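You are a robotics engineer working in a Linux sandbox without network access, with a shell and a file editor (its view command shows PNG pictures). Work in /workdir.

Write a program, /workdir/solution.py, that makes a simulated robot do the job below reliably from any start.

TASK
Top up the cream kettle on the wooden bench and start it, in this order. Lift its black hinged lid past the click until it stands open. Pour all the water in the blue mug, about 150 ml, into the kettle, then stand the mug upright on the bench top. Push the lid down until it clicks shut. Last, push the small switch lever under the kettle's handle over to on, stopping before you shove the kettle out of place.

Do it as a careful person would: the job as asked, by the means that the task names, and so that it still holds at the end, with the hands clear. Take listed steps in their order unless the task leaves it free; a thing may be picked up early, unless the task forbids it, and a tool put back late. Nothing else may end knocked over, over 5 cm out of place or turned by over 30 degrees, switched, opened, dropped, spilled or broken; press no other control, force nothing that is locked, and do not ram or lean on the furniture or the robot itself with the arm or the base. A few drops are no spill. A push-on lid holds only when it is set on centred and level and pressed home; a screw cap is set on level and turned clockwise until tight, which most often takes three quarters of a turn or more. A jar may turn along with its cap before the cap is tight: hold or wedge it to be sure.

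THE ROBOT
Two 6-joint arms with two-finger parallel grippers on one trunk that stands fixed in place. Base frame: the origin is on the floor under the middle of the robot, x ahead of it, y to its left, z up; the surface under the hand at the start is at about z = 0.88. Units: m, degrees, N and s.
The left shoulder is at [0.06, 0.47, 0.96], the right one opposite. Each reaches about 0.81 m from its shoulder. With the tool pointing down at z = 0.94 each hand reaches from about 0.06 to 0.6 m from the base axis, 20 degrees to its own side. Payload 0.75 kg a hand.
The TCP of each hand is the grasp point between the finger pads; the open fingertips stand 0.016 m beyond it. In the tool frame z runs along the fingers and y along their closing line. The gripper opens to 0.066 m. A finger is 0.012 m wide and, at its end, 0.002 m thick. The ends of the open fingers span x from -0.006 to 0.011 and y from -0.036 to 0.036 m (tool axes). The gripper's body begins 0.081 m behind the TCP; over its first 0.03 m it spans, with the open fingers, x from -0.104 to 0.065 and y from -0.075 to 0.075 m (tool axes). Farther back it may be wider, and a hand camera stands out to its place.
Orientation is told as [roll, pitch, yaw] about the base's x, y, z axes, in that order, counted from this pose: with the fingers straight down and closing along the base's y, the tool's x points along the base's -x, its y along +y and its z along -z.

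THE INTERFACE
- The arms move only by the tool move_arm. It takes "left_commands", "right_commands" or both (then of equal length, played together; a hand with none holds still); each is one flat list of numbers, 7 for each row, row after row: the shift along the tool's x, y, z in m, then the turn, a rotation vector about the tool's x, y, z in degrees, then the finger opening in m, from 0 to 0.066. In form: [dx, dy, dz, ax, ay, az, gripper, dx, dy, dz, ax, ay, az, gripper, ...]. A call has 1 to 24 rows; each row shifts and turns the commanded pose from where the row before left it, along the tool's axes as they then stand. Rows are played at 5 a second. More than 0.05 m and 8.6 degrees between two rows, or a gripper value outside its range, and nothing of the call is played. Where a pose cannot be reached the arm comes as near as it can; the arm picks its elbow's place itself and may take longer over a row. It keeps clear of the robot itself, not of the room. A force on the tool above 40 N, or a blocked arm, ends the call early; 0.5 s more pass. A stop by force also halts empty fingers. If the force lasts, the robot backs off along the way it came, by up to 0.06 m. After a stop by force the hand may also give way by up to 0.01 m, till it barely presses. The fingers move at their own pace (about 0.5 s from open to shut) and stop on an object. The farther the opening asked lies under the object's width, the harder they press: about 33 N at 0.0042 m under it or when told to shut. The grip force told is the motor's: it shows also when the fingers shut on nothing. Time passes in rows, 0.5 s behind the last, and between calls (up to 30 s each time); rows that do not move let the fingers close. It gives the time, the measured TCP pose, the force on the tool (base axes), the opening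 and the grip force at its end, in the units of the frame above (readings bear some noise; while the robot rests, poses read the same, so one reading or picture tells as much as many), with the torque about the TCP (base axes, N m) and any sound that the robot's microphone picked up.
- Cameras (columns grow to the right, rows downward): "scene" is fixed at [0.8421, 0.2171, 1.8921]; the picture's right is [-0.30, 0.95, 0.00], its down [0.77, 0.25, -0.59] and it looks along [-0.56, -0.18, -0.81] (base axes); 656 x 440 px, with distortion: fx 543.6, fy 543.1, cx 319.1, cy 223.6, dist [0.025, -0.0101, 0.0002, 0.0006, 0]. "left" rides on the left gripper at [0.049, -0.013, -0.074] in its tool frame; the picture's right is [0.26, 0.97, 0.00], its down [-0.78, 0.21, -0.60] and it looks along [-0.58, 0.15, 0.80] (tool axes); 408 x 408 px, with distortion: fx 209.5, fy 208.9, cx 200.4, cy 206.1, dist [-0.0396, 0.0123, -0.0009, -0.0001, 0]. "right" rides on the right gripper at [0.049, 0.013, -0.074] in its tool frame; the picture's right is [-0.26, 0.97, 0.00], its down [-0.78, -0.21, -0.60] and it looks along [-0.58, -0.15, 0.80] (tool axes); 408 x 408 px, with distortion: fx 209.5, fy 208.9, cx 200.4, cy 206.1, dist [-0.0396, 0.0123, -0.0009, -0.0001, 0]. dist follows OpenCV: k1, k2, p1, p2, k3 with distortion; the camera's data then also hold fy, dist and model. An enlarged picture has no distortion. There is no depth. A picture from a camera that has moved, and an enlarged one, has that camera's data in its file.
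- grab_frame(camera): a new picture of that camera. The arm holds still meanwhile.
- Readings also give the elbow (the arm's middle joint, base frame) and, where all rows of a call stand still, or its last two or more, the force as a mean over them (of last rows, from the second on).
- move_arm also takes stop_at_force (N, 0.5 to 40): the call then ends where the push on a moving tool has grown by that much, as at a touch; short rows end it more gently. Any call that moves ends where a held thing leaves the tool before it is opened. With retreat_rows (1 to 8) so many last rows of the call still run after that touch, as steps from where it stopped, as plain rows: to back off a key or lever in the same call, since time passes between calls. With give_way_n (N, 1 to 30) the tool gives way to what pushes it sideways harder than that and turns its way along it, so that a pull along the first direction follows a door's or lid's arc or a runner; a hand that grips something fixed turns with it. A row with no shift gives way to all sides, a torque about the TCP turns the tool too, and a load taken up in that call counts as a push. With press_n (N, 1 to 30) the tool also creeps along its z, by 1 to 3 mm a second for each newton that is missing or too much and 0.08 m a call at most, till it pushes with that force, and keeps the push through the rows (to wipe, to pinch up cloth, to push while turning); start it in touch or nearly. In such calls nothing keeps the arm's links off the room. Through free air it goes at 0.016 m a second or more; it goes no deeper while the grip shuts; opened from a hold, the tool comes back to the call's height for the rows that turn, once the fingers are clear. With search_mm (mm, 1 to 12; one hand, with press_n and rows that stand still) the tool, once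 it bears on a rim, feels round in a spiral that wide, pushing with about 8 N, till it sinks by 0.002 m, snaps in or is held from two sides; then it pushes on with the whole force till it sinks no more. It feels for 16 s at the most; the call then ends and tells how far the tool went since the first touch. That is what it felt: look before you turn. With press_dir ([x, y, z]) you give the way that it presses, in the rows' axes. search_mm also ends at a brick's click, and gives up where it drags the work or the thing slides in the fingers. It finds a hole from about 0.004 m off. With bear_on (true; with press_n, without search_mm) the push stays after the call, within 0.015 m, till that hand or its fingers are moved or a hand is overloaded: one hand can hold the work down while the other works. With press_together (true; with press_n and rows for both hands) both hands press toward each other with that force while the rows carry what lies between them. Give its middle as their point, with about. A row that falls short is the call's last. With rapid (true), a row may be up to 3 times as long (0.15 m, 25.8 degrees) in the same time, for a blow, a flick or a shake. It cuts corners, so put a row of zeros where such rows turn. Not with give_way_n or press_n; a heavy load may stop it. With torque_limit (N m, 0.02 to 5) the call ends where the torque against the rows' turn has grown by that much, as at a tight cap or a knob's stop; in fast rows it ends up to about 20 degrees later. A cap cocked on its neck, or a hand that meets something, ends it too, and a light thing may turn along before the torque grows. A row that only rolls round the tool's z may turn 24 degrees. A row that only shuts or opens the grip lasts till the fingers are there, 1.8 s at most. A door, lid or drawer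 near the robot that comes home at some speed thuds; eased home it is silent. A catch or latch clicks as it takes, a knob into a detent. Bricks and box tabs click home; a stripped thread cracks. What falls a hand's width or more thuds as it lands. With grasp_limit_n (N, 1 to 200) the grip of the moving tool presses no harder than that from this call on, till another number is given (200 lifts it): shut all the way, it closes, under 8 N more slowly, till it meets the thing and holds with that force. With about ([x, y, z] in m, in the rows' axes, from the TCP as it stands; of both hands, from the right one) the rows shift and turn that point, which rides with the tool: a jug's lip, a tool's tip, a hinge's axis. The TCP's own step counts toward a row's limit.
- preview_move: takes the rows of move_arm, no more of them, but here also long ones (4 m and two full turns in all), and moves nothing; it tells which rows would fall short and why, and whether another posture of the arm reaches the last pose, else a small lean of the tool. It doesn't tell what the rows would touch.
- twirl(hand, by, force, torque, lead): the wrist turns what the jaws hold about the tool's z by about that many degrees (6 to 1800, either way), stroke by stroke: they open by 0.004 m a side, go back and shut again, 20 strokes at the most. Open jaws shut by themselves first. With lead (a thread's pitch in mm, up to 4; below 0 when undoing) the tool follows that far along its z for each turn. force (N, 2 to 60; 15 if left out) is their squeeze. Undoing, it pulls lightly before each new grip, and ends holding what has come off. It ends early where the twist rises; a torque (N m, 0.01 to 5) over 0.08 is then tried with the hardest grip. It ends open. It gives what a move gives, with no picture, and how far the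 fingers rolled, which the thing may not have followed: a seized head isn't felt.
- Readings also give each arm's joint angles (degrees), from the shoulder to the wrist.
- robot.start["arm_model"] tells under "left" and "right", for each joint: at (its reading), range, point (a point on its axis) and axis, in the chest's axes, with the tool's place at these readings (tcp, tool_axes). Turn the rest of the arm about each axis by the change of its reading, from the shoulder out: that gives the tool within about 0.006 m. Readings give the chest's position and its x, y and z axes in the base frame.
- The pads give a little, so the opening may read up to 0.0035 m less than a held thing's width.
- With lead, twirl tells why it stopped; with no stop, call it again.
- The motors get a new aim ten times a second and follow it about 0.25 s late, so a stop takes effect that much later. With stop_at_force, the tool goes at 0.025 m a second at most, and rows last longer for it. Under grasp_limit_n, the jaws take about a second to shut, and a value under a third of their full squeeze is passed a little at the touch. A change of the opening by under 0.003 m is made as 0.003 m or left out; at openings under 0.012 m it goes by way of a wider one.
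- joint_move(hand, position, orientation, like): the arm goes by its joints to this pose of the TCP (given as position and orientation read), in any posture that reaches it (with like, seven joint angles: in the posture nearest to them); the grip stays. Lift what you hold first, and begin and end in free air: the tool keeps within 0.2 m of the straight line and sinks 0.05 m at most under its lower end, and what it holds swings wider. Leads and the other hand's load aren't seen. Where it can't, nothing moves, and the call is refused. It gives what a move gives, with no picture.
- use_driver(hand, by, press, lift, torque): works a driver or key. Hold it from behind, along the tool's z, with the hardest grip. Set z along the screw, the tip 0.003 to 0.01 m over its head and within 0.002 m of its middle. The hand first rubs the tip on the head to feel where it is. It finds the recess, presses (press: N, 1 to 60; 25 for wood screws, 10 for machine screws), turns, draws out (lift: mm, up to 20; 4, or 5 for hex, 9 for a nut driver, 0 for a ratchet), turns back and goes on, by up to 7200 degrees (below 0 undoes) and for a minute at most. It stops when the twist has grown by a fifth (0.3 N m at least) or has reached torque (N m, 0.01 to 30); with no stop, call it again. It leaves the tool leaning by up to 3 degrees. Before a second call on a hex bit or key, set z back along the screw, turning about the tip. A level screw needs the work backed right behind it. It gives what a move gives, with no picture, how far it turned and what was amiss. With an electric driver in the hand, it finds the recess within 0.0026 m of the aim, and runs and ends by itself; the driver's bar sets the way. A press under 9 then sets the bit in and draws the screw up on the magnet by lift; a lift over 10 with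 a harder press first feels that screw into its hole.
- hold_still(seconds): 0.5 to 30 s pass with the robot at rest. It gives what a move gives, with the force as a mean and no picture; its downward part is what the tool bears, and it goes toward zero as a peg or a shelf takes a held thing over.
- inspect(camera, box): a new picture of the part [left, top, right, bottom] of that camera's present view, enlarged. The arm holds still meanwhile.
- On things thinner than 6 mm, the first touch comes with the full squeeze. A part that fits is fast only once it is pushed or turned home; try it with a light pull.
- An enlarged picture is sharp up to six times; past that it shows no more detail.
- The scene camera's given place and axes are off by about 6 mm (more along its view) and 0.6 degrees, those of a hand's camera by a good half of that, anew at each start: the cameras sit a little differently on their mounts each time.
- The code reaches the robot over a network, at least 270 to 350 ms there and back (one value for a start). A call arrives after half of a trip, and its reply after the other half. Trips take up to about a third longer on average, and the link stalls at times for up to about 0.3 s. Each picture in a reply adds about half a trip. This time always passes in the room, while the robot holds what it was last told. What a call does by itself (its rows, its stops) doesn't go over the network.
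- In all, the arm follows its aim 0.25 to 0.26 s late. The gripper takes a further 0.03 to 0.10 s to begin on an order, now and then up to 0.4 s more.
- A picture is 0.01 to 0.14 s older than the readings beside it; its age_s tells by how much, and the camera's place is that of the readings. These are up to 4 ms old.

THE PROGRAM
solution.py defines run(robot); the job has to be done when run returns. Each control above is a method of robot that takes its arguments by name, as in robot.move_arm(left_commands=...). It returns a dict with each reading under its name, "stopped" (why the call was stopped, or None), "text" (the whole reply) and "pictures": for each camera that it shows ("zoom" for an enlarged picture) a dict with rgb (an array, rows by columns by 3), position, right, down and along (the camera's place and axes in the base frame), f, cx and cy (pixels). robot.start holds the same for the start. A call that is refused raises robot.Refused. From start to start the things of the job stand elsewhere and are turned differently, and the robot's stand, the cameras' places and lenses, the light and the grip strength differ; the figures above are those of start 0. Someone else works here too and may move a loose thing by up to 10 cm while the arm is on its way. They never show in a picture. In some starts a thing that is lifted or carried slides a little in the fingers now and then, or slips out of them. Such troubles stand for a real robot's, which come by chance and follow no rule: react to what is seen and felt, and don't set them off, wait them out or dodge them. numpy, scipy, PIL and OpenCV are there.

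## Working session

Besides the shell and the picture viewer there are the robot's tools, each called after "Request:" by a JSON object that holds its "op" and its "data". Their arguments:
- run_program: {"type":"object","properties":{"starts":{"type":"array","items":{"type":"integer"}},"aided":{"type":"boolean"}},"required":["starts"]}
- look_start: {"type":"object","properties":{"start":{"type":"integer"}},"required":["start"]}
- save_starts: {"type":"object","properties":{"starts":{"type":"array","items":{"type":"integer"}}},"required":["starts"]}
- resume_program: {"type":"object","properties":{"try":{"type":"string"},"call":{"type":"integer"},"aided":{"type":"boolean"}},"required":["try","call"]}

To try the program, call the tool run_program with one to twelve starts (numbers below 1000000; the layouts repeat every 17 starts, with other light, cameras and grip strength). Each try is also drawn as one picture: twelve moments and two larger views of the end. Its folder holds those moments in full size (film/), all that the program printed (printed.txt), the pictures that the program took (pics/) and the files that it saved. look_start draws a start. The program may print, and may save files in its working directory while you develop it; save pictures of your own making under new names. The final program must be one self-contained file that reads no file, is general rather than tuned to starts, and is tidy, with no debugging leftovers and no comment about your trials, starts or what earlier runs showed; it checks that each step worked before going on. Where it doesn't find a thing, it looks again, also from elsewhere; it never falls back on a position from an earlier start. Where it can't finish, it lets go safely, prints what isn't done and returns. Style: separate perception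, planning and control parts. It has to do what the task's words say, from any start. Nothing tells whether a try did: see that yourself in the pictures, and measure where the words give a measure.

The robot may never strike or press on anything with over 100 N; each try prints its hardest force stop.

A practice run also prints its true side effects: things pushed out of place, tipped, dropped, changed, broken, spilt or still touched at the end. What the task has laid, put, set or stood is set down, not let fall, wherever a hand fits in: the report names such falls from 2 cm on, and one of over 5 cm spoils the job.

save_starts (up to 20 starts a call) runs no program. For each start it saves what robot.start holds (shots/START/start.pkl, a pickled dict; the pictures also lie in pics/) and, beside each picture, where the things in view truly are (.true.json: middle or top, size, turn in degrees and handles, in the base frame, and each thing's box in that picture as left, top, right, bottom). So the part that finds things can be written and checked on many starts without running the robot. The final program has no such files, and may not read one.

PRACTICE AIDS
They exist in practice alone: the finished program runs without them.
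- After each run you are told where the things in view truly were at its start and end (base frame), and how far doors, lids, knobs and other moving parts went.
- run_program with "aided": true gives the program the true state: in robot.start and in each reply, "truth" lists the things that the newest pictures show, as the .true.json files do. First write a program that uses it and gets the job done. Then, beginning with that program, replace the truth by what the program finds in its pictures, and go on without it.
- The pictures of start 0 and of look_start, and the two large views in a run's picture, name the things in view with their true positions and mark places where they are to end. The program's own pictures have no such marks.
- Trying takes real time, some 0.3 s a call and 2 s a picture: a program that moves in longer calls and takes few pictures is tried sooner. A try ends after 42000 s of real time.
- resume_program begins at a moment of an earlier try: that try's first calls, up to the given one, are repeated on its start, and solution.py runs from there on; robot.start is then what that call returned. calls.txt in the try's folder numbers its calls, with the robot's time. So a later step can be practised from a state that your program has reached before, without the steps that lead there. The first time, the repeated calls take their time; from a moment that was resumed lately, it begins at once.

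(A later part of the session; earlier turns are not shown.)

View /workdir/tmp/a.png

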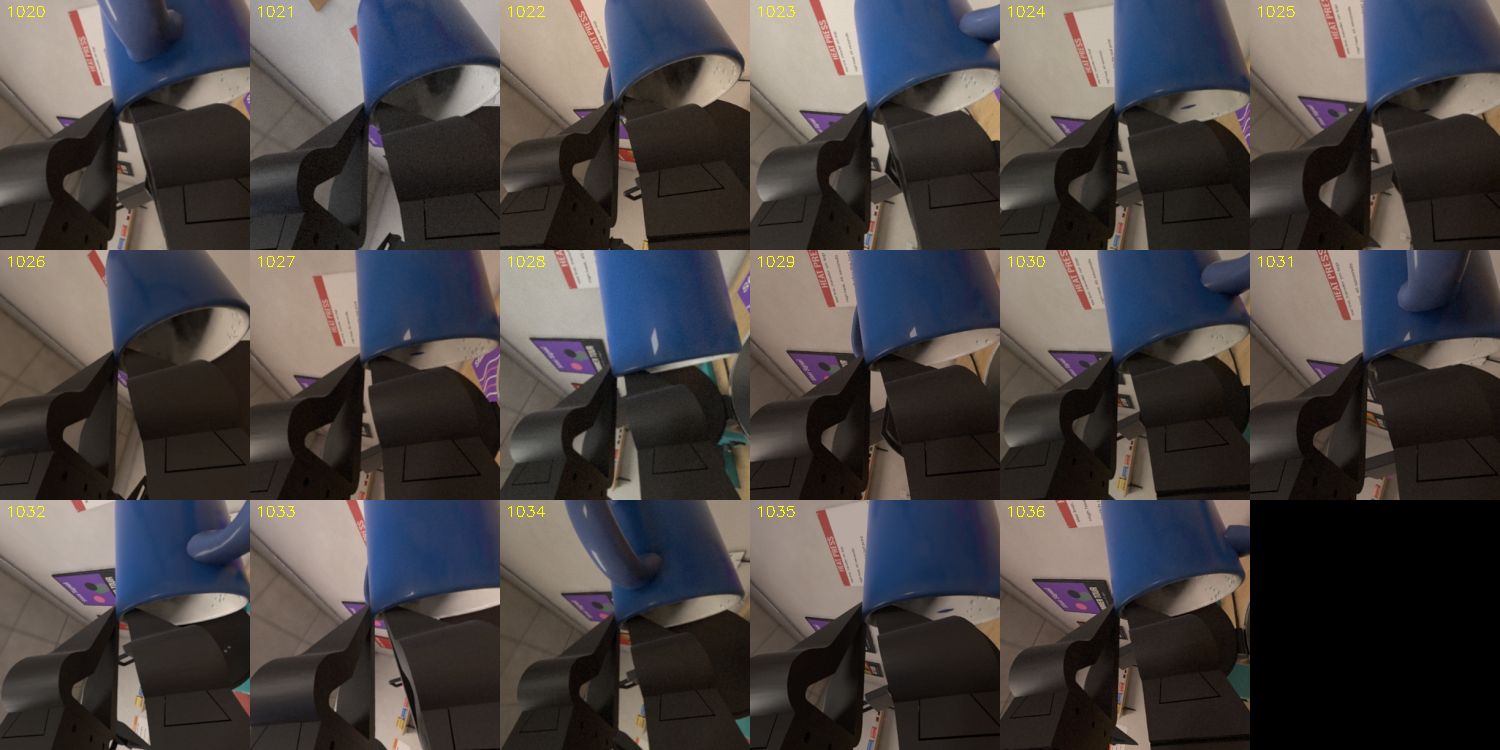

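Request:
{"op": "run_program", "data": {"starts": [52003,137411,260818,318290,404071,555123,610007,723456,808081,871234,930210,999331], "aided": false}}

```text
start 52003: the program ran to its end; ended at 198 s after 111 calls; force stops 0; side effects: none; picture: runs/042_start52003/film.png
truly, at the start (base frame, m): kettle lid middle [0.449, -0.105, 1.095], turned to -0.0 degrees (shut 0.0, open 82.0); mug middle [0.369, -0.327, 0.927], turned -95.0 degrees; kettle middle [0.45, -0.077, 0.994], turned 90.0 degrees; merchandise bench top [0.615, -0.4, 0.88], turned -90.0 degrees; kettle switch middle [0.547, -0.053, 0.918], turned to -0.0 degrees (shut 0.0, open 14.0); heat press heat knob middle [0.4, 0.427, 0.932], turned to 0.0 degrees (shut 0.0, open 270.0); badge press ram middle [0.565, -0.35, 1.027], slid to -0.0 (shut 0.0, open 0.078); heat press lid middle [0.579, 0.65, 1.217], turned to 55.0 degrees (shut -1.0, open 55.0); badge press lever middle [0.621, -0.35, 1.255], turned to -0.0 degrees (shut 0.0, open 60.0); badge blank middle [0.35, -0.688, 0.882], turned -90.0 degrees; badge blank middle [0.44, -0.688, 0.882], turned -90.0 degrees; badge blank middle [0.53, -0.688, 0.882], turned -90.0 degrees
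truly, at the end (base frame, m): kettle lid middle [0.445, -0.103, 1.095], turned to -0.0 degrees (shut 0.0, open 82.0); mug middle [0.365, -0.33, 0.927], turned -102.0 degrees; kettle middle [0.446, -0.075, 0.994], turned 88.0 degrees; merchandise bench top [0.615, -0.4, 0.88], turned -90.0 degrees; kettle switch middle [0.543, -0.055, 0.909], turned to 14.0 degrees (shut 0.0, open 14.0); badge press ram middle [0.565, -0.35, 1.027], slid to -0.0 (shut 0.0, open 0.078); kettle base middle [0.45, -0.108, 0.891], turned 90.0 degrees; badge press lever middle [0.621, -0.35, 1.255], turned to -0.0 degrees (shut 0.0, open 60.0); heat press power switch middle [0.406, 0.377, 0.934], turned to -12.0 degrees (shut -12.0, open 12.0)
truly, parts that move: kettle lid turns from 0 (shut) to 82 (open) degrees: -0 at the start, -0 to 82 on the way, -0 at the end; kettle switch turns from 0 (shut) to 14 (open) degrees: -0 at the start, -0 to 14 on the way, 14 at the end; heat press heat knob turns from 0 (shut) to 270 (open) degrees: 0 at the start, 0 to 0 on the way, 0 at the end; badge press ram slides from 0 (shut) to 78 (open) mm: -0 at the start, -0 to -0 on the way, -0 at the end; heat press lid turns from -1 (shut) to 55 (open) degrees: 55 at the start, 55 to 55 on the way, 55 at the end; badge press lever turns from 0 (shut) to 60 (open) degrees: -0 at the start, -0 to -0 on the way, -0 at the end; heat press power switch turns from -12 (shut) to 12 (open) degrees: -12 at the start, -12 to -12 on the way, -12 at the end
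Done.

start 137411: the program ran to its end; ended at 193 s after 109 calls; force stops 0; side effects: none; picture: runs/042_start137411/film.png
truly, at the start (base frame, m): kettle lid middle [0.449, -0.105, 1.095], turned to -0.0 degrees (shut 0.0, open 82.0); mug middle [0.369, -0.327, 0.927], turned -95.0 degrees; kettle middle [0.45, -0.077, 0.994], turned 90.0 degrees; merchandise bench top [0.615, -0.4, 0.88], turned -90.0 degrees; kettle switch middle [0.547, -0.053, 0.918], turned to -0.0 degrees (shut 0.0, open 14.0); heat press heat knob middle [0.4, 0.427, 0.932], turned to 0.0 degrees (shut 0.0, open 270.0); badge press ram middle [0.565, -0.35, 1.027], slid to -0.0 (shut 0.0, open 0.078); heat press lid middle [0.579, 0.65, 1.217], turned to 55.0 degrees (shut -1.0, open 55.0); badge press lever middle [0.621, -0.35, 1.255], turned to -0.0 degrees (shut 0.0, open 60.0); badge blank middle [0.35, -0.688, 0.882], turned -90.0 degrees; badge blank middle [0.44, -0.688, 0.882], turned -90.0 degrees; badge blank middle [0.53, -0.688, 0.882], turned -90.0 degrees
truly, at the end (base frame, m): kettle lid middle [0.446, -0.104, 1.095], turned to -0.0 degrees (shut 0.0, open 82.0); mug middle [0.368, -0.327, 0.927], turned -97.0 degrees; kettle middle [0.448, -0.076, 0.994], turned 87.0 degrees; merchandise bench top [0.615, -0.4, 0.88], turned -90.0 degrees; kettle switch middle [0.545, -0.057, 0.909], turned to 14.0 degrees (shut 0.0, open 14.0); badge press ram middle [0.565, -0.35, 1.027], slid to -0.0 (shut 0.0, open 0.078); kettle base middle [0.45, -0.108, 0.891], turned 90.0 degrees; badge press lever middle [0.621, -0.35, 1.255], turned to -0.0 degrees (shut 0.0, open 60.0); heat press power switch middle [0.406, 0.377, 0.934], turned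 to -12.0 degrees (shut -12.0, open 12.0)
truly, parts that move: kettle lid turns from 0 (shut) to 82 (open) degrees: -0 at the start, -0 to 82 on the way, -0 at the end; kettle switch turns from 0 (shut) to 14 (open) degrees: -0 at the start, -0 to 14 on the way, 14 at the end; heat press heat knob turns from 0 (shut) to 270 (open) degrees: 0 at the start, 0 to 0 on the way, 0 at the end; badge press ram slides from 0 (shut) to 78 (open) mm: -0 at the start, -0 to -0 on the way, -0 at the end; heat press lid turns from -1 (shut) to 55 (open) degrees: 55 at the start, 55 to 55 on the way, 55 at the end; badge press lever turns from 0 (shut) to 60 (open) degrees: -0 at the start, -0 to -0 on the way, -0 at the end; heat press power switch turns from -12 (shut) to 12 (open) degrees: -12 at the start, -12 to -12 on the way, -12 at the end
Done.

start 260818: the program ran to its end; ended at 203 s after 108 calls; force stops 0; side effects: none; picture: runs/042_start260818/film.png
truly, at the start (base frame, m): kettle lid middle [0.449, -0.073, 1.095], turned to -0.0 degrees (shut 0.0, open 82.0); mug middle [0.383, -0.299, 0.927], turned 86.0 degrees; kettle middle [0.45, -0.045, 0.994], turned 90.0 degrees; merchandise bench top [0.615, -0.35, 0.88], turned -90.0 degrees; kettle switch middle [0.547, -0.021, 0.918], turned to -0.0 degrees (shut 0.0, open 14.0); heat press heat knob middle [0.4, 0.477, 0.932], turned to 0.0 degrees (shut 0.0, open 270.0); heat press power switch middle [0.406, 0.427, 0.934], turned to -12.0 degrees (shut -12.0, open 12.0); badge blank middle [0.35, -0.656, 0.882], turned -90.0 degrees; badge press ram middle [0.565, -0.3, 1.027], slid to -0.0 (shut 0.0, open 0.078); badge blank middle [0.44, -0.656, 0.882], turned -90.0 degrees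; heat press lid middle [0.579, 0.7, 1.217], turned to 55.0 degrees (shut -1.0, open 55.0); badge press lever middle [0.621, -0.3, 1.255], turned to -0.0 degrees (shut 0.0, open 60.0); badge blank middle [0.53, -0.656, 0.882], turned -90.0 degrees
truly, at the end (base frame, m): kettle lid middle [0.444, -0.073, 1.095], turned to -0.0 degrees (shut 0.0, open 82.0); mug middle [0.384, -0.303, 0.927], turned 83.0 degrees; kettle middle [0.445, -0.045, 0.994], turned 89.0 degrees; merchandise bench top [0.615, -0.35, 0.88], turned -90.0 degrees; kettle switch middle [0.541, -0.024, 0.909], turned to 14.0 degrees (shut 0.0, open 14.0); badge press ram middle [0.565, -0.3, 1.027], slid to -0.0 (shut 0.0, open 0.078); badge press lever middle [0.621, -0.3, 1.255], turned to -0.0 degrees (shut 0.0, open 60.0); kettle base middle [0.45, -0.076, 0.891], turned 90.0 degrees
truly, parts that move: kettle lid turns from 0 (shut) to 82 (open) degrees: -0 at the start, -0 to 82 on the way, -0 at the end; kettle switch turns from 0 (shut) to 14 (open) degrees: -0 at the start, -0 to 14 on the way, 14 at the end; heat press heat knob turns from 0 (shut) to 270 (open) degrees: 0 at the start, 0 to 0 on the way, 0 at the end; heat press power switch turns from -12 (shut) to 12 (open) degrees: -12 at the start, -12 to -12 on the way, -12 at the end; badge press ram slides from 0 (shut) to 78 (open) mm: -0 at the start, -0 to -0 on the way, -0 at the end; heat press lid turns from -1 (shut) to 55 (open) degrees: 55 at the start, 55 to 55 on the way, 55 at the end; badge press lever turns from 0 (shut) to 60 (open) degrees: -0 at the start, -0 to -0 on the way, -0 at the end
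Done.

start 318290: the program ran to its end; ended at 211 s after 115 calls; force stops 0; side effects: none; picture: runs/042_start318290/film.png
truly, at the start (base frame, m): kettle lid middle [0.449, -0.028, 1.095], turned to -0.0 degrees (shut 0.0, open 82.0); mug middle [0.546, -0.239, 0.927], turned 83.0 degrees; kettle middle [0.45, 0.0, 0.994], turned 90.0 degrees; merchandise bench top [0.615, -0.45, 0.88], turned -90.0 degrees; kettle switch middle [0.547, 0.024, 0.918], turned to -0.0 degrees (shut 0.0, open 14.0); badge press ram middle [0.565, -0.4, 1.027], slid to -0.0 (shut 0.0, open 0.078); heat press lid middle [0.579, 0.6, 1.217], turned to 55.0 degrees (shut -1.0, open 55.0); badge blank middle [0.35, -0.611, 0.882], turned -90.0 degrees; badge blank middle [0.44, -0.611, 0.882], turned -90.0 degrees; badge press lever middle [0.621, -0.4, 1.255], turned to -0.0 degrees (shut 0.0, open 60.0); badge blank middle [0.53, -0.611, 0.882], turned -90.0 degrees
truly, at the end (base frame, m): kettle lid middle [0.448, -0.027, 1.095], turned to -0.0 degrees (shut 0.0, open 82.0); mug middle [0.543, -0.234, 0.927], turned 87.0 degrees; kettle middle [0.451, 0.001, 0.994], turned 85.0 degrees; merchandise bench top [0.615, -0.45, 0.88], turned -90.0 degrees; kettle switch middle [0.548, 0.017, 0.909], turned to 14.0 degrees (shut 0.0, open 14.0); heat press power switch middle [0.406, 0.327, 0.934], turned to -12.0 degrees (shut -12.0, open 12.0); kettle base middle [0.45, -0.031, 0.891], turned 90.0 degrees; heat press heat knob middle [0.4, 0.377, 0.932], turned to 0.0 degrees (shut 0.0, open 270.0); badge press ram middle [0.565, -0.4, 1.027], slid to -0.0 (shut 0.0, open 0.078); badge press lever middle [0.621, -0.4, 1.255], turned to -0.0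 degrees (shut 0.0, open 60.0)
truly, parts that move: kettle lid turns from 0 (shut) to 82 (open) degrees: -0 at the start, -0 to 82 on the way, -0 at the end; kettle switch turns from 0 (shut) to 14 (open) degrees: -0 at the start, -0 to 14 on the way, 14 at the end; badge press ram slides from 0 (shut) to 78 (open) mm: -0 at the start, -0 to -0 on the way, -0 at the end; heat press lid turns from -1 (shut) to 55 (open) degrees: 55 at the start, 55 to 55 on the way, 55 at the end; badge press lever turns from 0 (shut) to 60 (open) degrees: -0 at the start, -0 to -0 on the way, -0 at the end; heat press power switch turns from -12 (shut) to 12 (open) degrees: -12 at the start, -12 to -12 on the way, -12 at the end; heat press heat knob turns from 0 (shut) to 270 (open) degrees: 0 at the start, 0 to 0 on the way, 0 at the end
Done.

start 404071: the program ran to its end; ended at 196 s after 112 calls; force stops 0; side effects: none; picture: runs/042_start404071/film.png
truly, at the start (base frame, m): kettle lid middle [0.449, -0.095, 1.095], turned to -0.0 degrees (shut 0.0, open 82.0); mug middle [0.365, -0.27, 0.927], turned 100.0 degrees; kettle middle [0.45, -0.067, 0.994], turned 90.0 degrees; merchandise bench top [0.615, -0.4, 0.88], turned -90.0 degrees; kettle switch middle [0.547, -0.043, 0.918], turned to -0.0 degrees (shut 0.0, open 14.0); heat press heat knob middle [0.4, 0.427, 0.932], turned to 0.0 degrees (shut 0.0, open 270.0); heat press power switch middle [0.406, 0.377, 0.934], turned to -12.0 degrees (shut -12.0, open 12.0); badge press ram middle [0.565, -0.35, 1.027], slid to -0.0 (shut 0.0, open 0.078); heat press lid middle [0.579, 0.65, 1.217], turned to 55.0 degrees (shut -1.0, open 55.0); badge blank middle [0.35, -0.678, 0.882],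 turned -90.0 degrees; badge press lever middle [0.621, -0.35, 1.255], turned to -0.0 degrees (shut 0.0, open 60.0); badge blank middle [0.44, -0.678, 0.882], turned -90.0 degrees
truly, at the end (base frame, m): kettle lid middle [0.445, -0.091, 1.095], turned to -0.0 degrees (shut 0.0, open 82.0); mug middle [0.364, -0.271, 0.927], turned 94.0 degrees; kettle middle [0.448, -0.063, 0.994], turned 86.0 degrees; merchandise bench top [0.615, -0.4, 0.88], turned -90.0 degrees; kettle switch middle [0.545, -0.047, 0.909], turned to 14.0 degrees (shut 0.0, open 14.0); badge press ram middle [0.565, -0.35, 1.027], slid to -0.0 (shut 0.0, open 0.078); kettle base middle [0.449, -0.098, 0.891], turned 90.0 degrees; badge press lever middle [0.621, -0.35, 1.255], turned to -0.0 degrees (shut 0.0, open 60.0); heat press power switch middle [0.406, 0.377, 0.934], turned to -12.0 degrees (shut -12.0, open 12.0)
truly, parts that move: kettle lid turns from 0 (shut) to 82 (open) degrees: -0 at the start, -0 to 82 on the way, -0 at the end; kettle switch turns from 0 (shut) to 14 (open) degrees: -0 at the start, -0 to 14 on the way, 14 at the end; heat press heat knob turns from 0 (shut) to 270 (open) degrees: 0 at the start, 0 to 0 on the way, 0 at the end; heat press power switch turns from -12 (shut) to 12 (open) degrees: -12 at the start, -12 to -12 on the way, -12 at the end; badge press ram slides from 0 (shut) to 78 (open) mm: -0 at the start, -0 to -0 on the way, -0 at the end; heat press lid turns from -1 (shut) to 55 (open) degrees: 55 at the start, 55 to 55 on the way, 55 at the end; badge press lever turns from 0 (shut) to 60 (open) degrees: -0 at the start, -0 to -0 on the way, -0 at the end
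Done.

start 555123: the program ran to its end; ended at 197 s after 121 calls; force stops 0; side effects: none; picture: runs/042_start555123/film.png
truly, at the start (base frame, m): kettle lid middle [0.399, -0.095, 1.095], turned to -0.0 degrees (shut 0.0, open 82.0); mug middle [0.463, -0.272, 0.927], turned 11.0 degrees; kettle middle [0.4, -0.067, 0.994], turned 90.0 degrees; merchandise bench top [0.565, -0.5, 0.88], turned -90.0 degrees; kettle switch middle [0.497, -0.043, 0.918], turned to -0.0 degrees (shut 0.0, open 14.0); heat press lid middle [0.529, 0.55, 1.217], turned to 55.0 degrees (shut -1.0, open 55.0); badge press ram middle [0.515, -0.45, 1.027], slid to -0.0 (shut 0.0, open 0.078); heat press heat knob middle [0.35, 0.327, 0.932], turned to 0.0 degrees (shut 0.0, open 270.0); badge press lever middle [0.571, -0.45, 1.255], turned to -0.0 degrees (shut 0.0, open 60.0); heat press power switch middle [0.356, 0.277, 0.934], turned to -12.0 degrees (shut -12.0, open 12.0); badge blank middle [0.3, -0.678, 0.882], turned -90.0 degrees; badge blank middle [0.39, -0.678, 0.882], turned -90.0 degrees; badge blank middle [0.48, -0.678, 0.882], turned -90.0 degrees
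truly, at the end (base frame, m): kettle lid middle [0.396, -0.096, 1.095], turned to -0.0 degrees (shut 0.0, open 82.0); mug middle [0.462, -0.271, 0.927], turned 15.0 degrees; kettle middle [0.4, -0.068, 0.994], turned 83.0 degrees; merchandise bench top [0.565, -0.5, 0.88], turned -90.0 degrees; kettle switch middle [0.497, -0.056, 0.909], turned to 14.0 degrees (shut 0.0, open 14.0); heat press power switch middle [0.356, 0.277, 0.934], turned to -12.0 degrees (shut -12.0, open 12.0); heat press heat knob middle [0.35, 0.327, 0.932], turned to 0.0 degrees (shut 0.0, open 270.0); kettle base middle [0.4, -0.098, 0.891], turned 90.0 degrees; badge press ram middle [0.515, -0.45, 1.027], slid to -0.0 (shut 0.0, open 0.078); badge press lever middle [0.571, -0.45, 1.255], turned to -0.0 degrees (shut 0.0, open 60.0)
truly, parts that move: kettle lid turns from 0 (shut) to 82 (open) degrees: -0 at the start, -0 to 82 on the way, -0 at the end; kettle switch turns from 0 (shut) to 14 (open) degrees: -0 at the start, -0 to 14 on the way, 14 at the end; heat press lid turns from -1 (shut) to 55 (open) degrees: 55 at the start, 55 to 55 on the way, 55 at the end; badge press ram slides from 0 (shut) to 78 (open) mm: -0 at the start, -0 to -0 on the way, -0 at the end; heat press heat knob turns from 0 (shut) to 270 (open) degrees: 0 at the start, 0 to 0 on the way, 0 at the end; badge press lever turns from 0 (shut) to 60 (open) degrees: -0 at the start, -0 to -0 on the way, -0 at the end; heat press power switch turns from -12 (shut) to 12 (open) degrees: -12 at the start, -12 to -12 on the way, -12 at the end
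Done.

start 610007: the program ran to its end; ended at 194 s after 109 calls; force stops 0; side effects: none; picture: runs/042_start610007/film.png
truly, at the start (base frame, m): kettle lid middle [0.449, 0.024, 1.095], turned to -0.0 degrees (shut 0.0, open 82.0); mug middle [0.38, -0.275, 0.927], turned 29.0 degrees; kettle middle [0.45, 0.052, 0.994], turned 90.0 degrees; merchandise bench top [0.615, -0.25, 0.88], turned -90.0 degrees; kettle switch middle [0.547, 0.076, 0.918], turned to -0.0 degrees (shut 0.0, open 14.0); heat press power switch middle [0.406, 0.527, 0.934], turned to -12.0 degrees (shut -12.0, open 12.0); heat press heat knob middle [0.4, 0.577, 0.932], turned to 0.0 degrees (shut 0.0, open 270.0); badge blank middle [0.35, -0.559, 0.882], turned -90.0 degrees; badge blank middle [0.44, -0.559, 0.882], turned -90.0 degrees; badge blank middle [0.53, -0.559, 0.882], turned -90.0 degrees; badge press ram middle [0.565, -0.2, 1.027], slid to -0.0 (shut 0.0, open 0.078); heat press lid middle [0.579, 0.8, 1.217], turned to 55.0 degrees (shut -1.0, open 55.0); badge press lever middle [0.621, -0.2, 1.255], turned to -0.0 degrees (shut 0.0, open 60.0)
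truly, at the end (base frame, m): kettle lid middle [0.449, 0.024, 1.095], turned to -0.0 degrees (shut 0.0, open 82.0); mug middle [0.38, -0.283, 0.927], turned 20.0 degrees; kettle middle [0.45, 0.052, 0.994], turned 89.0 degrees; merchandise bench top [0.615, -0.25, 0.88], turned -90.0 degrees; kettle switch middle [0.546, 0.074, 0.909], turned to 14.0 degrees (shut 0.0, open 14.0); badge press ram middle [0.565, -0.2, 1.027], slid to -0.0 (shut 0.0, open 0.078); badge press lever middle [0.621, -0.2, 1.255], turned to -0.0 degrees (shut 0.0, open 60.0); kettle base middle [0.45, 0.021, 0.891], turned 90.0 degrees
truly, parts that move: kettle lid turns from 0 (shut) to 82 (open) degrees: -0 at the start, -0 to 82 on the way, -0 at the end; kettle switch turns from 0 (shut) to 14 (open) degrees: -0 at the start, -0 to 14 on the way, 14 at the end; heat press power switch turns from -12 (shut) to 12 (open) degrees: -12 at the start, -12 to -12 on the way, -12 at the end; heat press heat knob turns from 0 (shut) to 270 (open) degrees: 0 at the start, 0 to 0 on the way, 0 at the end; badge press ram slides from 0 (shut) to 78 (open) mm: -0 at the start, -0 to -0 on the way, -0 at the end; heat press lid turns from -1 (shut) to 55 (open) degrees: 55 at the start, 55 to 55 on the way, 55 at the end; badge press lever turns from 0 (shut) to 60 (open) degrees: -0 at the start, -0 to -0 on the way, -0 at the end
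Done.

start 723456: the program ran to its end; ended at 188 s after 113 calls; force stops 0; side effects: none; picture: runs/042_start723456/film.png
truly, at the start (base frame, m): kettle lid middle [0.449, -0.073, 1.095], turned to -0.0 degrees (shut 0.0, open 82.0); mug middle [0.383, -0.299, 0.927], turned 86.0 degrees; kettle middle [0.45, -0.045, 0.994], turned 90.0 degrees; merchandise bench top [0.615, -0.35, 0.88], turned -90.0 degrees; kettle switch middle [0.547, -0.021, 0.918], turned to -0.0 degrees (shut 0.0, open 14.0); heat press heat knob middle [0.4, 0.477, 0.932], turned to 0.0 degrees (shut 0.0, open 270.0); heat press power switch middle [0.406, 0.427, 0.934], turned to -12.0 degrees (shut -12.0, open 12.0); badge blank middle [0.35, -0.656, 0.882], turned -90.0 degrees; badge press ram middle [0.565, -0.3, 1.027], slid to -0.0 (shut 0.0, open 0.078); badge blank middle [0.44, -0.656, 0.882], turned -90.0 degrees; heat press lid middle [0.579, 0.7, 1.217], turned to 55.0 degrees (shut -1.0, open 55.0); badge press lever middle [0.621, -0.3, 1.255], turned to -0.0 degrees (shut 0.0, open 60.0); badge blank middle [0.53, -0.656, 0.882], turned -90.0 degrees
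truly, at the end (base frame, m): kettle lid middle [0.446, -0.069, 1.095], turned to -0.0 degrees (shut 0.0, open 82.0); mug middle [0.384, -0.3, 0.927], turned 82.0 degrees; kettle middle [0.448, -0.042, 0.994], turned 85.0 degrees; merchandise bench top [0.615, -0.35, 0.88], turned -90.0 degrees; kettle switch middle [0.545, -0.026, 0.909], turned to 14.0 degrees (shut 0.0, open 14.0); badge press ram middle [0.565, -0.3, 1.027], slid to -0.0 (shut 0.0, open 0.078); badge press lever middle [0.621, -0.3, 1.255], turned to -0.0 degrees (shut 0.0, open 60.0); kettle base middle [0.45, -0.076, 0.891], turned 90.0 degrees
truly, parts that move: kettle lid turns from 0 (shut) to 82 (open) degrees: -0 at the start, -0 to 82 on the way, -0 at the end; kettle switch turns from 0 (shut) to 14 (open) degrees: -0 at the start, -0 to 14 on the way, 14 at the end; heat press heat knob turns from 0 (shut) to 270 (open) degrees: 0 at the start, 0 to 0 on the way, 0 at the end; heat press power switch turns from -12 (shut) to 12 (open) degrees: -12 at the start, -12 to -12 on the way, -12 at the end; badge press ram slides from 0 (shut) to 78 (open) mm: -0 at the start, -0 to -0 on the way, -0 at the end; heat press lid turns from -1 (shut) to 55 (open) degrees: 55 at the start, 55 to 55 on the way, 55 at the end; badge press lever turns from 0 (shut) to 60 (open) degrees: -0 at the start, -0 to -0 on the way, -0 at the end
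Done.

start 808081: the program ran to its end; ended at 210 s after 118 calls; force stops 0; side effects: none; picture: runs/042_start808081/film.png
truly, at the start (base frame, m): kettle lid middle [0.449, -0.056, 1.095], turned to -0.0 degrees (shut 0.0, open 82.0); mug middle [0.298, -0.232, 0.927], turned -158.0 degrees; kettle middle [0.45, -0.028, 0.994], turned 90.0 degrees; merchandise bench top [0.615, -0.4, 0.88], turned -90.0 degrees; kettle switch middle [0.547, -0.004, 0.918], turned to -0.0 degrees (shut 0.0, open 14.0); heat press heat knob middle [0.4, 0.427, 0.932], turned to 0.0 degrees (shut 0.0, open 270.0); badge press ram middle [0.565, -0.35, 1.027], slid to -0.0 (shut 0.0, open 0.078); badge blank middle [0.35, -0.639, 0.882], turned -90.0 degrees; heat press lid middle [0.579, 0.65, 1.217], turned to 55.0 degrees (shut -1.0, open 55.0); badge blank middle [0.44, -0.639, 0.882], turned -90.0 degrees; badge press lever middle [0.621, -0.35, 1.255], turned to -0.0 degrees (shut 0.0, open 60.0); badge blank middle [0.53, -0.639, 0.882], turned -90.0 degrees
truly, at the end (base frame, m): kettle lid middle [0.448, -0.055, 1.095], turned to -0.0 degrees (shut 0.0, open 82.0); mug middle [0.297, -0.234, 0.927], turned -155.0 degrees; kettle middle [0.45, -0.027, 0.994], turned 88.0 degrees; merchandise bench top [0.615, -0.4, 0.88], turned -90.0 degrees; kettle switch middle [0.546, -0.007, 0.909], turned to 14.0 degrees (shut 0.0, open 14.0); kettle base middle [0.45, -0.059, 0.891], turned 90.0 degrees; badge press ram middle [0.565, -0.35, 1.027], slid to -0.0 (shut 0.0, open 0.078); heat press power switch middle [0.406, 0.377, 0.934], turned to -12.0 degrees (shut -12.0, open 12.0); badge press lever middle [0.621, -0.35, 1.255], turned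 to -0.0 degrees (shut 0.0, open 60.0); heat press heat knob middle [0.4, 0.427, 0.932], turned to 0.0 degrees (shut 0.0, open 270.0)
truly, parts that move: kettle lid turns from 0 (shut) to 82 (open) degrees: -0 at the start, -0 to 82 on the way, -0 at the end; kettle switch turns from 0 (shut) to 14 (open) degrees: -0 at the start, -0 to 14 on the way, 14 at the end; heat press heat knob turns from 0 (shut) to 270 (open) degrees: 0 at the start, 0 to 0 on the way, 0 at the end; badge press ram slides from 0 (shut) to 78 (open) mm: -0 at the start, -0 to -0 on the way, -0 at the end; heat press lid turns from -1 (shut) to 55 (open) degrees: 55 at the start, 55 to 55 on the way, 55 at the end; badge press lever turns from 0 (shut) to 60 (open) degrees: -0 at the start, -0 to -0 on the way, -0 at the end; heat press power switch turns from -12 (shut) to 12 (open) degrees: -12 at the start, -12 to -12 on the way, -12 at the end
Done.

start 871234: the program ran to its end; ended at 187 s after 113 calls; force stops 0; side effects: none; picture: runs/042_start871234/film.png
truly, at the start (base frame, m): kettle lid middle [0.399, -0.095, 1.095], turned to -0.0 degrees (shut 0.0, open 82.0); mug middle [0.366, -0.346, 0.927], turned -22.0 degrees; kettle middle [0.4, -0.067, 0.994], turned 90.0 degrees; merchandise bench top [0.565, -0.4, 0.88], turned -90.0 degrees; kettle switch middle [0.497, -0.043, 0.918], turned to -0.0 degrees (shut 0.0, open 14.0); heat press heat knob middle [0.35, 0.427, 0.932], turned to 0.0 degrees (shut 0.0, open 270.0); heat press power switch middle [0.356, 0.377, 0.934], turned to -12.0 degrees (shut -12.0, open 12.0); badge press ram middle [0.515, -0.35, 1.027], slid to -0.0 (shut 0.0, open 0.078); heat press lid middle [0.529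, 0.65, 1.217], turned to 55.0 degrees (shut -1.0, open 55.0); badge press lever middle [0.571, -0.35, 1.255], turned to -0.0 degrees (shut 0.0, open 60.0); badge blank middle [0.3, -0.678, 0.882], turned -90.0 degrees; badge blank middle [0.39, -0.678, 0.882], turned -90.0 degrees; badge blank middle [0.48, -0.678, 0.882], turned -90.0 degrees
truly, at the end (base frame, m): kettle lid middle [0.397, -0.092, 1.095], turned to -0.0 degrees (shut 0.0, open 82.0); mug middle [0.364, -0.344, 0.927], turned -22.0 degrees; kettle middle [0.399, -0.064, 0.994], turned 87.0 degrees; merchandise bench top [0.565, -0.4, 0.88], turned -90.0 degrees; kettle switch middle [0.496, -0.046, 0.909], turned to 14.0 degrees (shut 0.0, open 14.0); badge press ram middle [0.515, -0.35, 1.027], slid to -0.0 (shut 0.0, open 0.078); badge press lever middle [0.571, -0.35, 1.255], turned to -0.0 degrees (shut 0.0, open 60.0); kettle base middle [0.4, -0.098, 0.891], turned 90.0 degrees
truly, parts that move: kettle lid turns from 0 (shut) to 82 (open) degrees: -0 at the start, -0 to 82 on the way, -0 at the end; kettle switch turns from 0 (shut) to 14 (open) degrees: -0 at the start, -0 to 14 on the way, 14 at the end; heat press heat knob turns from 0 (shut) to 270 (open) degrees: 0 at the start, 0 to 0 on the way, 0 at the end; heat press power switch turns from -12 (shut) to 12 (open) degrees: -12 at the start, -12 to -12 on the way, -12 at the end; badge press ram slides from 0 (shut) to 78 (open) mm: -0 at the start, -0 to -0 on the way, -0 at the end; heat press lid turns from -1 (shut) to 55 (open) degrees: 55 at the start, 55 to 55 on the way, 55 at the end; badge press lever turns from 0 (shut) to 60 (open) degrees: -0 at the start, -0 to -0 on the way, -0 at the end
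Done.

start 930210: the program ran to its end; ended at 199 s after 113 calls; force stops 0; side effects: none; picture: runs/042_start930210/film.png
truly, at the start (base frame, m): kettle lid middle [0.449, -0.073, 1.095], turned to -0.0 degrees (shut 0.0, open 82.0); mug middle [0.383, -0.299, 0.927], turned 86.0 degrees; kettle middle [0.45, -0.045, 0.994], turned 90.0 degrees; merchandise bench top [0.615, -0.35, 0.88], turned -90.0 degrees; kettle switch middle [0.547, -0.021, 0.918], turned to -0.0 degrees (shut 0.0, open 14.0); heat press heat knob middle [0.4, 0.477, 0.932], turned to 0.0 degrees (shut 0.0, open 270.0); heat press power switch middle [0.406, 0.427, 0.934], turned to -12.0 degrees (shut -12.0, open 12.0); badge blank middle [0.35, -0.656, 0.882], turned -90.0 degrees; badge press ram middle [0.565, -0.3, 1.027], slid to -0.0 (shut 0.0, open 0.078); badge blank middle [0.44, -0.656, 0.882], turned -90.0 degrees; heat press lid middle [0.579, 0.7, 1.217], turned to 55.0 degrees (shut -1.0, open 55.0); badge press lever middle [0.621, -0.3, 1.255], turned to -0.0 degrees (shut 0.0, open 60.0); badge blank middle [0.53, -0.656, 0.882], turned -90.0 degrees
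truly, at the end (base frame, m): kettle lid middle [0.442, -0.074, 1.095], turned to -0.0 degrees (shut 0.0, open 82.0); mug middle [0.375, -0.307, 0.927], turned 88.0 degrees; kettle middle [0.443, -0.046, 0.994], turned 91.0 degrees; merchandise bench top [0.615, -0.35, 0.88], turned -90.0 degrees; kettle switch middle [0.538, -0.021, 0.909], turned to 14.0 degrees (shut 0.0, open 14.0); badge press ram middle [0.565, -0.3, 1.027], slid to -0.0 (shut 0.0, open 0.078); badge press lever middle [0.621, -0.3, 1.255], turned to -0.0 degrees (shut 0.0, open 60.0); kettle base middle [0.447, -0.079, 0.891], turned 89.0 degrees
truly, parts that move: kettle lid turns from 0 (shut) to 82 (open) degrees: -0 at the start, -0 to 82 on the way, -0 at the end; kettle switch turns from 0 (shut) to 14 (open) degrees: -0 at the start, -0 to 14 on the way, 14 at the end; heat press heat knob turns from 0 (shut) to 270 (open) degrees: 0 at the start, 0 to 0 on the way, 0 at the end; heat press power switch turns from -12 (shut) to 12 (open) degrees: -12 at the start, -12 to -12 on the way, -12 at the end; badge press ram slides from 0 (shut) to 78 (open) mm: -0 at the start, -0 to -0 on the way, -0 at the end; heat press lid turns from -1 (shut) to 55 (open) degrees: 55 at the start, 55 to 55 on the way, 55 at the end; badge press lever turns from 0 (shut) to 60 (open) degrees: -0 at the start, -0 to -0 on the way, -0 at the end
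Done.

start 999331: the program ran to its end; ended at 215 s after 129 calls; force stops 0; side effects: spilled 9 ml or g; something was spilt; picture: runs/042_start999331/film.png
truly, at the start (base frame, m): kettle lid middle [0.449, -0.056, 1.095], turned to -0.0 degrees (shut 0.0, open 82.0); mug middle [0.298, -0.232, 0.927], turned -158.0 degrees; kettle middle [0.45, -0.028, 0.994], turned 90.0 degrees; merchandise bench top [0.615, -0.4, 0.88], turned -90.0 degrees; kettle switch middle [0.547, -0.004, 0.918], turned to -0.0 degrees (shut 0.0, open 14.0); heat press heat knob middle [0.4, 0.427, 0.932], turned to 0.0 degrees (shut 0.0, open 270.0); heat press power switch middle [0.406, 0.377, 0.934], turned to -12.0 degrees (shut -12.0, open 12.0); badge press ram middle [0.565, -0.35, 1.027], slid to -0.0 (shut 0.0, open 0.078); badge blank middle [0.35, -0.639, 0.882], turned -90.0 degrees; heat press lid middle [0.579, 0.65, 1.217], turned to 55.0 degrees (shut -1.0, open 55.0); badge blank middle [0.44, -0.639, 0.882], turned -90.0 degrees; badge press lever middle [0.621, -0.35, 1.255], turned to -0.0 degrees (shut 0.0, open 60.0); badge blank middle [0.53, -0.639, 0.882], turned -90.0 degrees
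truly, at the end (base frame, m): kettle lid middle [0.446, -0.056, 1.095], turned to -0.0 degrees (shut 0.0, open 82.0); mug middle [0.308, -0.231, 0.927], turned -157.0 degrees; kettle middle [0.448, -0.028, 0.994], turned 87.0 degrees; merchandise bench top [0.615, -0.4, 0.88], turned -90.0 degrees; kettle switch middle [0.544, -0.009, 0.909], turned to 14.0 degrees (shut 0.0, open 14.0); badge press ram middle [0.565, -0.35, 1.027], slid to -0.0 (shut 0.0, open 0.078); badge press lever middle [0.621, -0.35, 1.255], turned to -0.0 degrees (shut 0.0, open 60.0); kettle base middle [0.45, -0.059, 0.891], turned 90.0 degrees; heat press power switch middle [0.406, 0.377, 0.934], turned to -12.0 degrees (shut -12.0, open 12.0); heat press heat knob middle [0.4, 0.427, 0.932], turned to 0.0 degrees (shut 0.0, open 270.0)
truly, parts that move: kettle lid turns from 0 (shut) to 82 (open) degrees: -0 at the start, -0 to 82 on the way, -0 at the end; kettle switch turns from 0 (shut) to 14 (open) degrees: -0 at the start, -0 to 14 on the way, 14 at the end; heat press heat knob turns from 0 (shut) to 270 (open) degrees: 0 at the start, 0 to 0 on the way, 0 at the end; heat press power switch turns from -12 (shut) to 12 (open) degrees: -12 at the start, -12 to -12 on the way, -12 at the end; badge press ram slides from 0 (shut) to 78 (open) mm: -0 at the start, -0 to -0 on the way, -0 at the end; heat press lid turns from -1 (shut) to 55 (open) degrees: 55 at the start, 55 to 55 on the way, 55 at the end; badge press lever turns from 0 (shut) to 60 (open) degrees: -0 at the start, -0 to -0 on the way, -0 at the end
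top_up: stopped in row 7 (right hand): the held thing left the tool; the commanded pose is now the measured one
Done.
```

```bash
cd /workdir; cmp solution.py tmp/solution_v1.py && echo same; cat runs/042_start999331/printed.txt; sed -n 28,85p runs/042_start999331/calls.txt | tr '\n' ';'; echo; ls runs/042_start999331/pics/*.png | xargs -n1 basename | tr '\n' ' '; ls runs/042_start999331/film; echo; grep -n "held\|left the\|heard" runs/035_start248/trace.txt | head -20
```

```text
same
top_up: stopped in row 7 (right hand): the held thing left the tool; the commanded pose is now the measured one
Done.
28 45.5 s move_arm;29 48.5 s move_arm;30 50.5 s move_arm;31 50.8 s grab_frame;32 52.0 s grab_frame;33 52.5 s grab_frame;34 55.4 s move_arm;35 55.6 s grab_frame;36 58.8 s move_arm;37 59.0 s grab_frame;38 64.4 s move_arm;39 64.7 s grab_frame;40 66.1 s move_arm;41 67.5 s move_arm;42 68.4 s move_arm;43 69.8 s move_arm;44 72.5 s move_arm;45 73.7 s move_arm;46 75.0 s move_arm;47 76.8 s move_arm;48 77.8 s move_arm;49 80.1 s move_arm;50 80.4 s grab_frame;51 81.5 s grab_frame;52 82.1 s grab_frame;53 84.6 s move_arm;54 84.9 s grab_frame;55 88.1 s move_arm;56 88.4 s grab_frame;57 94.4 s move_arm;58 94.7 s grab_frame;59 96.1 s move_arm;60 97.1 s move_arm;61 98.5 s move_arm;62 99.8 s move_arm;63 102.1 s move_arm;64 102.4 s grab_frame;65 103.3 s grab_frame;66 108.7 s move_arm;67 109.7 s move_arm;68 110.0 s grab_frame;69 110.6 s grab_frame;70 114.4 s move_arm;71 114.6 s grab_frame;72 116.3 s move_arm;73 119.8 s move_arm;74 123.6 s hold_still;75 123.9 s grab_frame;76 129.8 s move_arm;77 130.7 s move_arm;78 131.9 s move_arm;79 132.2 s grab_frame;80 137.3 s move_arm;81 138.3 s move_arm;82 138.6 s grab_frame;83 140.4 s move_arm;84 142.6 s move_arm;85 143.7 s move_arm;
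000_left.png 000_right.png 000_scene.png 004_left.png 005_right.png 006_left.png 009_right.png 011_right.png 020_left.png 022_left.png 038_left.png 040_right.png 041_left.png 043_right.png 046_right.png 049_right.png 063_left.png 064_right.png 065_left.png 067_right.png 070_right.png 073_right.png 080_right.png 081_left.png 085_left.png 086_right.png 088_right.png 094_right.png 099_right.png 103_right.png 111_right.png 114_left.png 115_right.png 116_left.png 119_left.png 121_left.png 138_left.png 139_right.png 140_left.png 142_left.png 145_left.png 147_left.png 154_left.png 00_0s.png
01_17s.png
02_30s.png
03_51s.png
04_70s.png
05_80s.png
06_100s.png
07_115s.png
08_138s.png
09_163s.png
10_182s.png
11_215s.png

26:   ! take_mug right 73.1 stopped in row 6 (right hand): the held thing left the tool; the commanded pose is now the measured 
37:19 103.2 take_mug held 0.82 41 dip 40 depth 16.2 ahead 11.2 roll 1.8 tilt 3/2 err [ 0.1 -0.1 -4.9] g 0.0064 str 0.47
42:22 111.9 pour held 0.88 51 dip 43 depth 15.0 ahead 7.8 roll 0.9 tilt 24/24 err [ 2.4 -1.3 -0.9] g 0.0056 str 0.79
44:23 116.7 pour held 0.90 57 dip 43 depth 14.5 ahead 5.8 roll 0.9 tilt 41/41 err [ 4.5 -0.2 -2.1] g 0.0056 str 0.89
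46:24 126.7 pour held 0.94 57 dip 46 depth 15.1 ahead 2.9 roll -4.8 tilt 104/102 err [ 6.5 -0.1 -1.2] g 0.0056 str 0.79
47:25 135.3 lower_mug held 0.91 73 dip 49 depth 13.4 ahead 3.1 roll 1.0 tilt 25/25 err [ 4.7 -0.3 -1.4] g 0.0048 str 0.80
48:26 143.2 lower_mug held 0.92 83 dip 53 depth 12.7 ahead 1.6 roll 3.2 tilt 5/4 err [ 4.5 -0.7 -3.2] g 0.004 str 0.53
59:   ! push_to_click left 180.9  heard: click
70:   ! push_to_click left 209.2  heard: click
```

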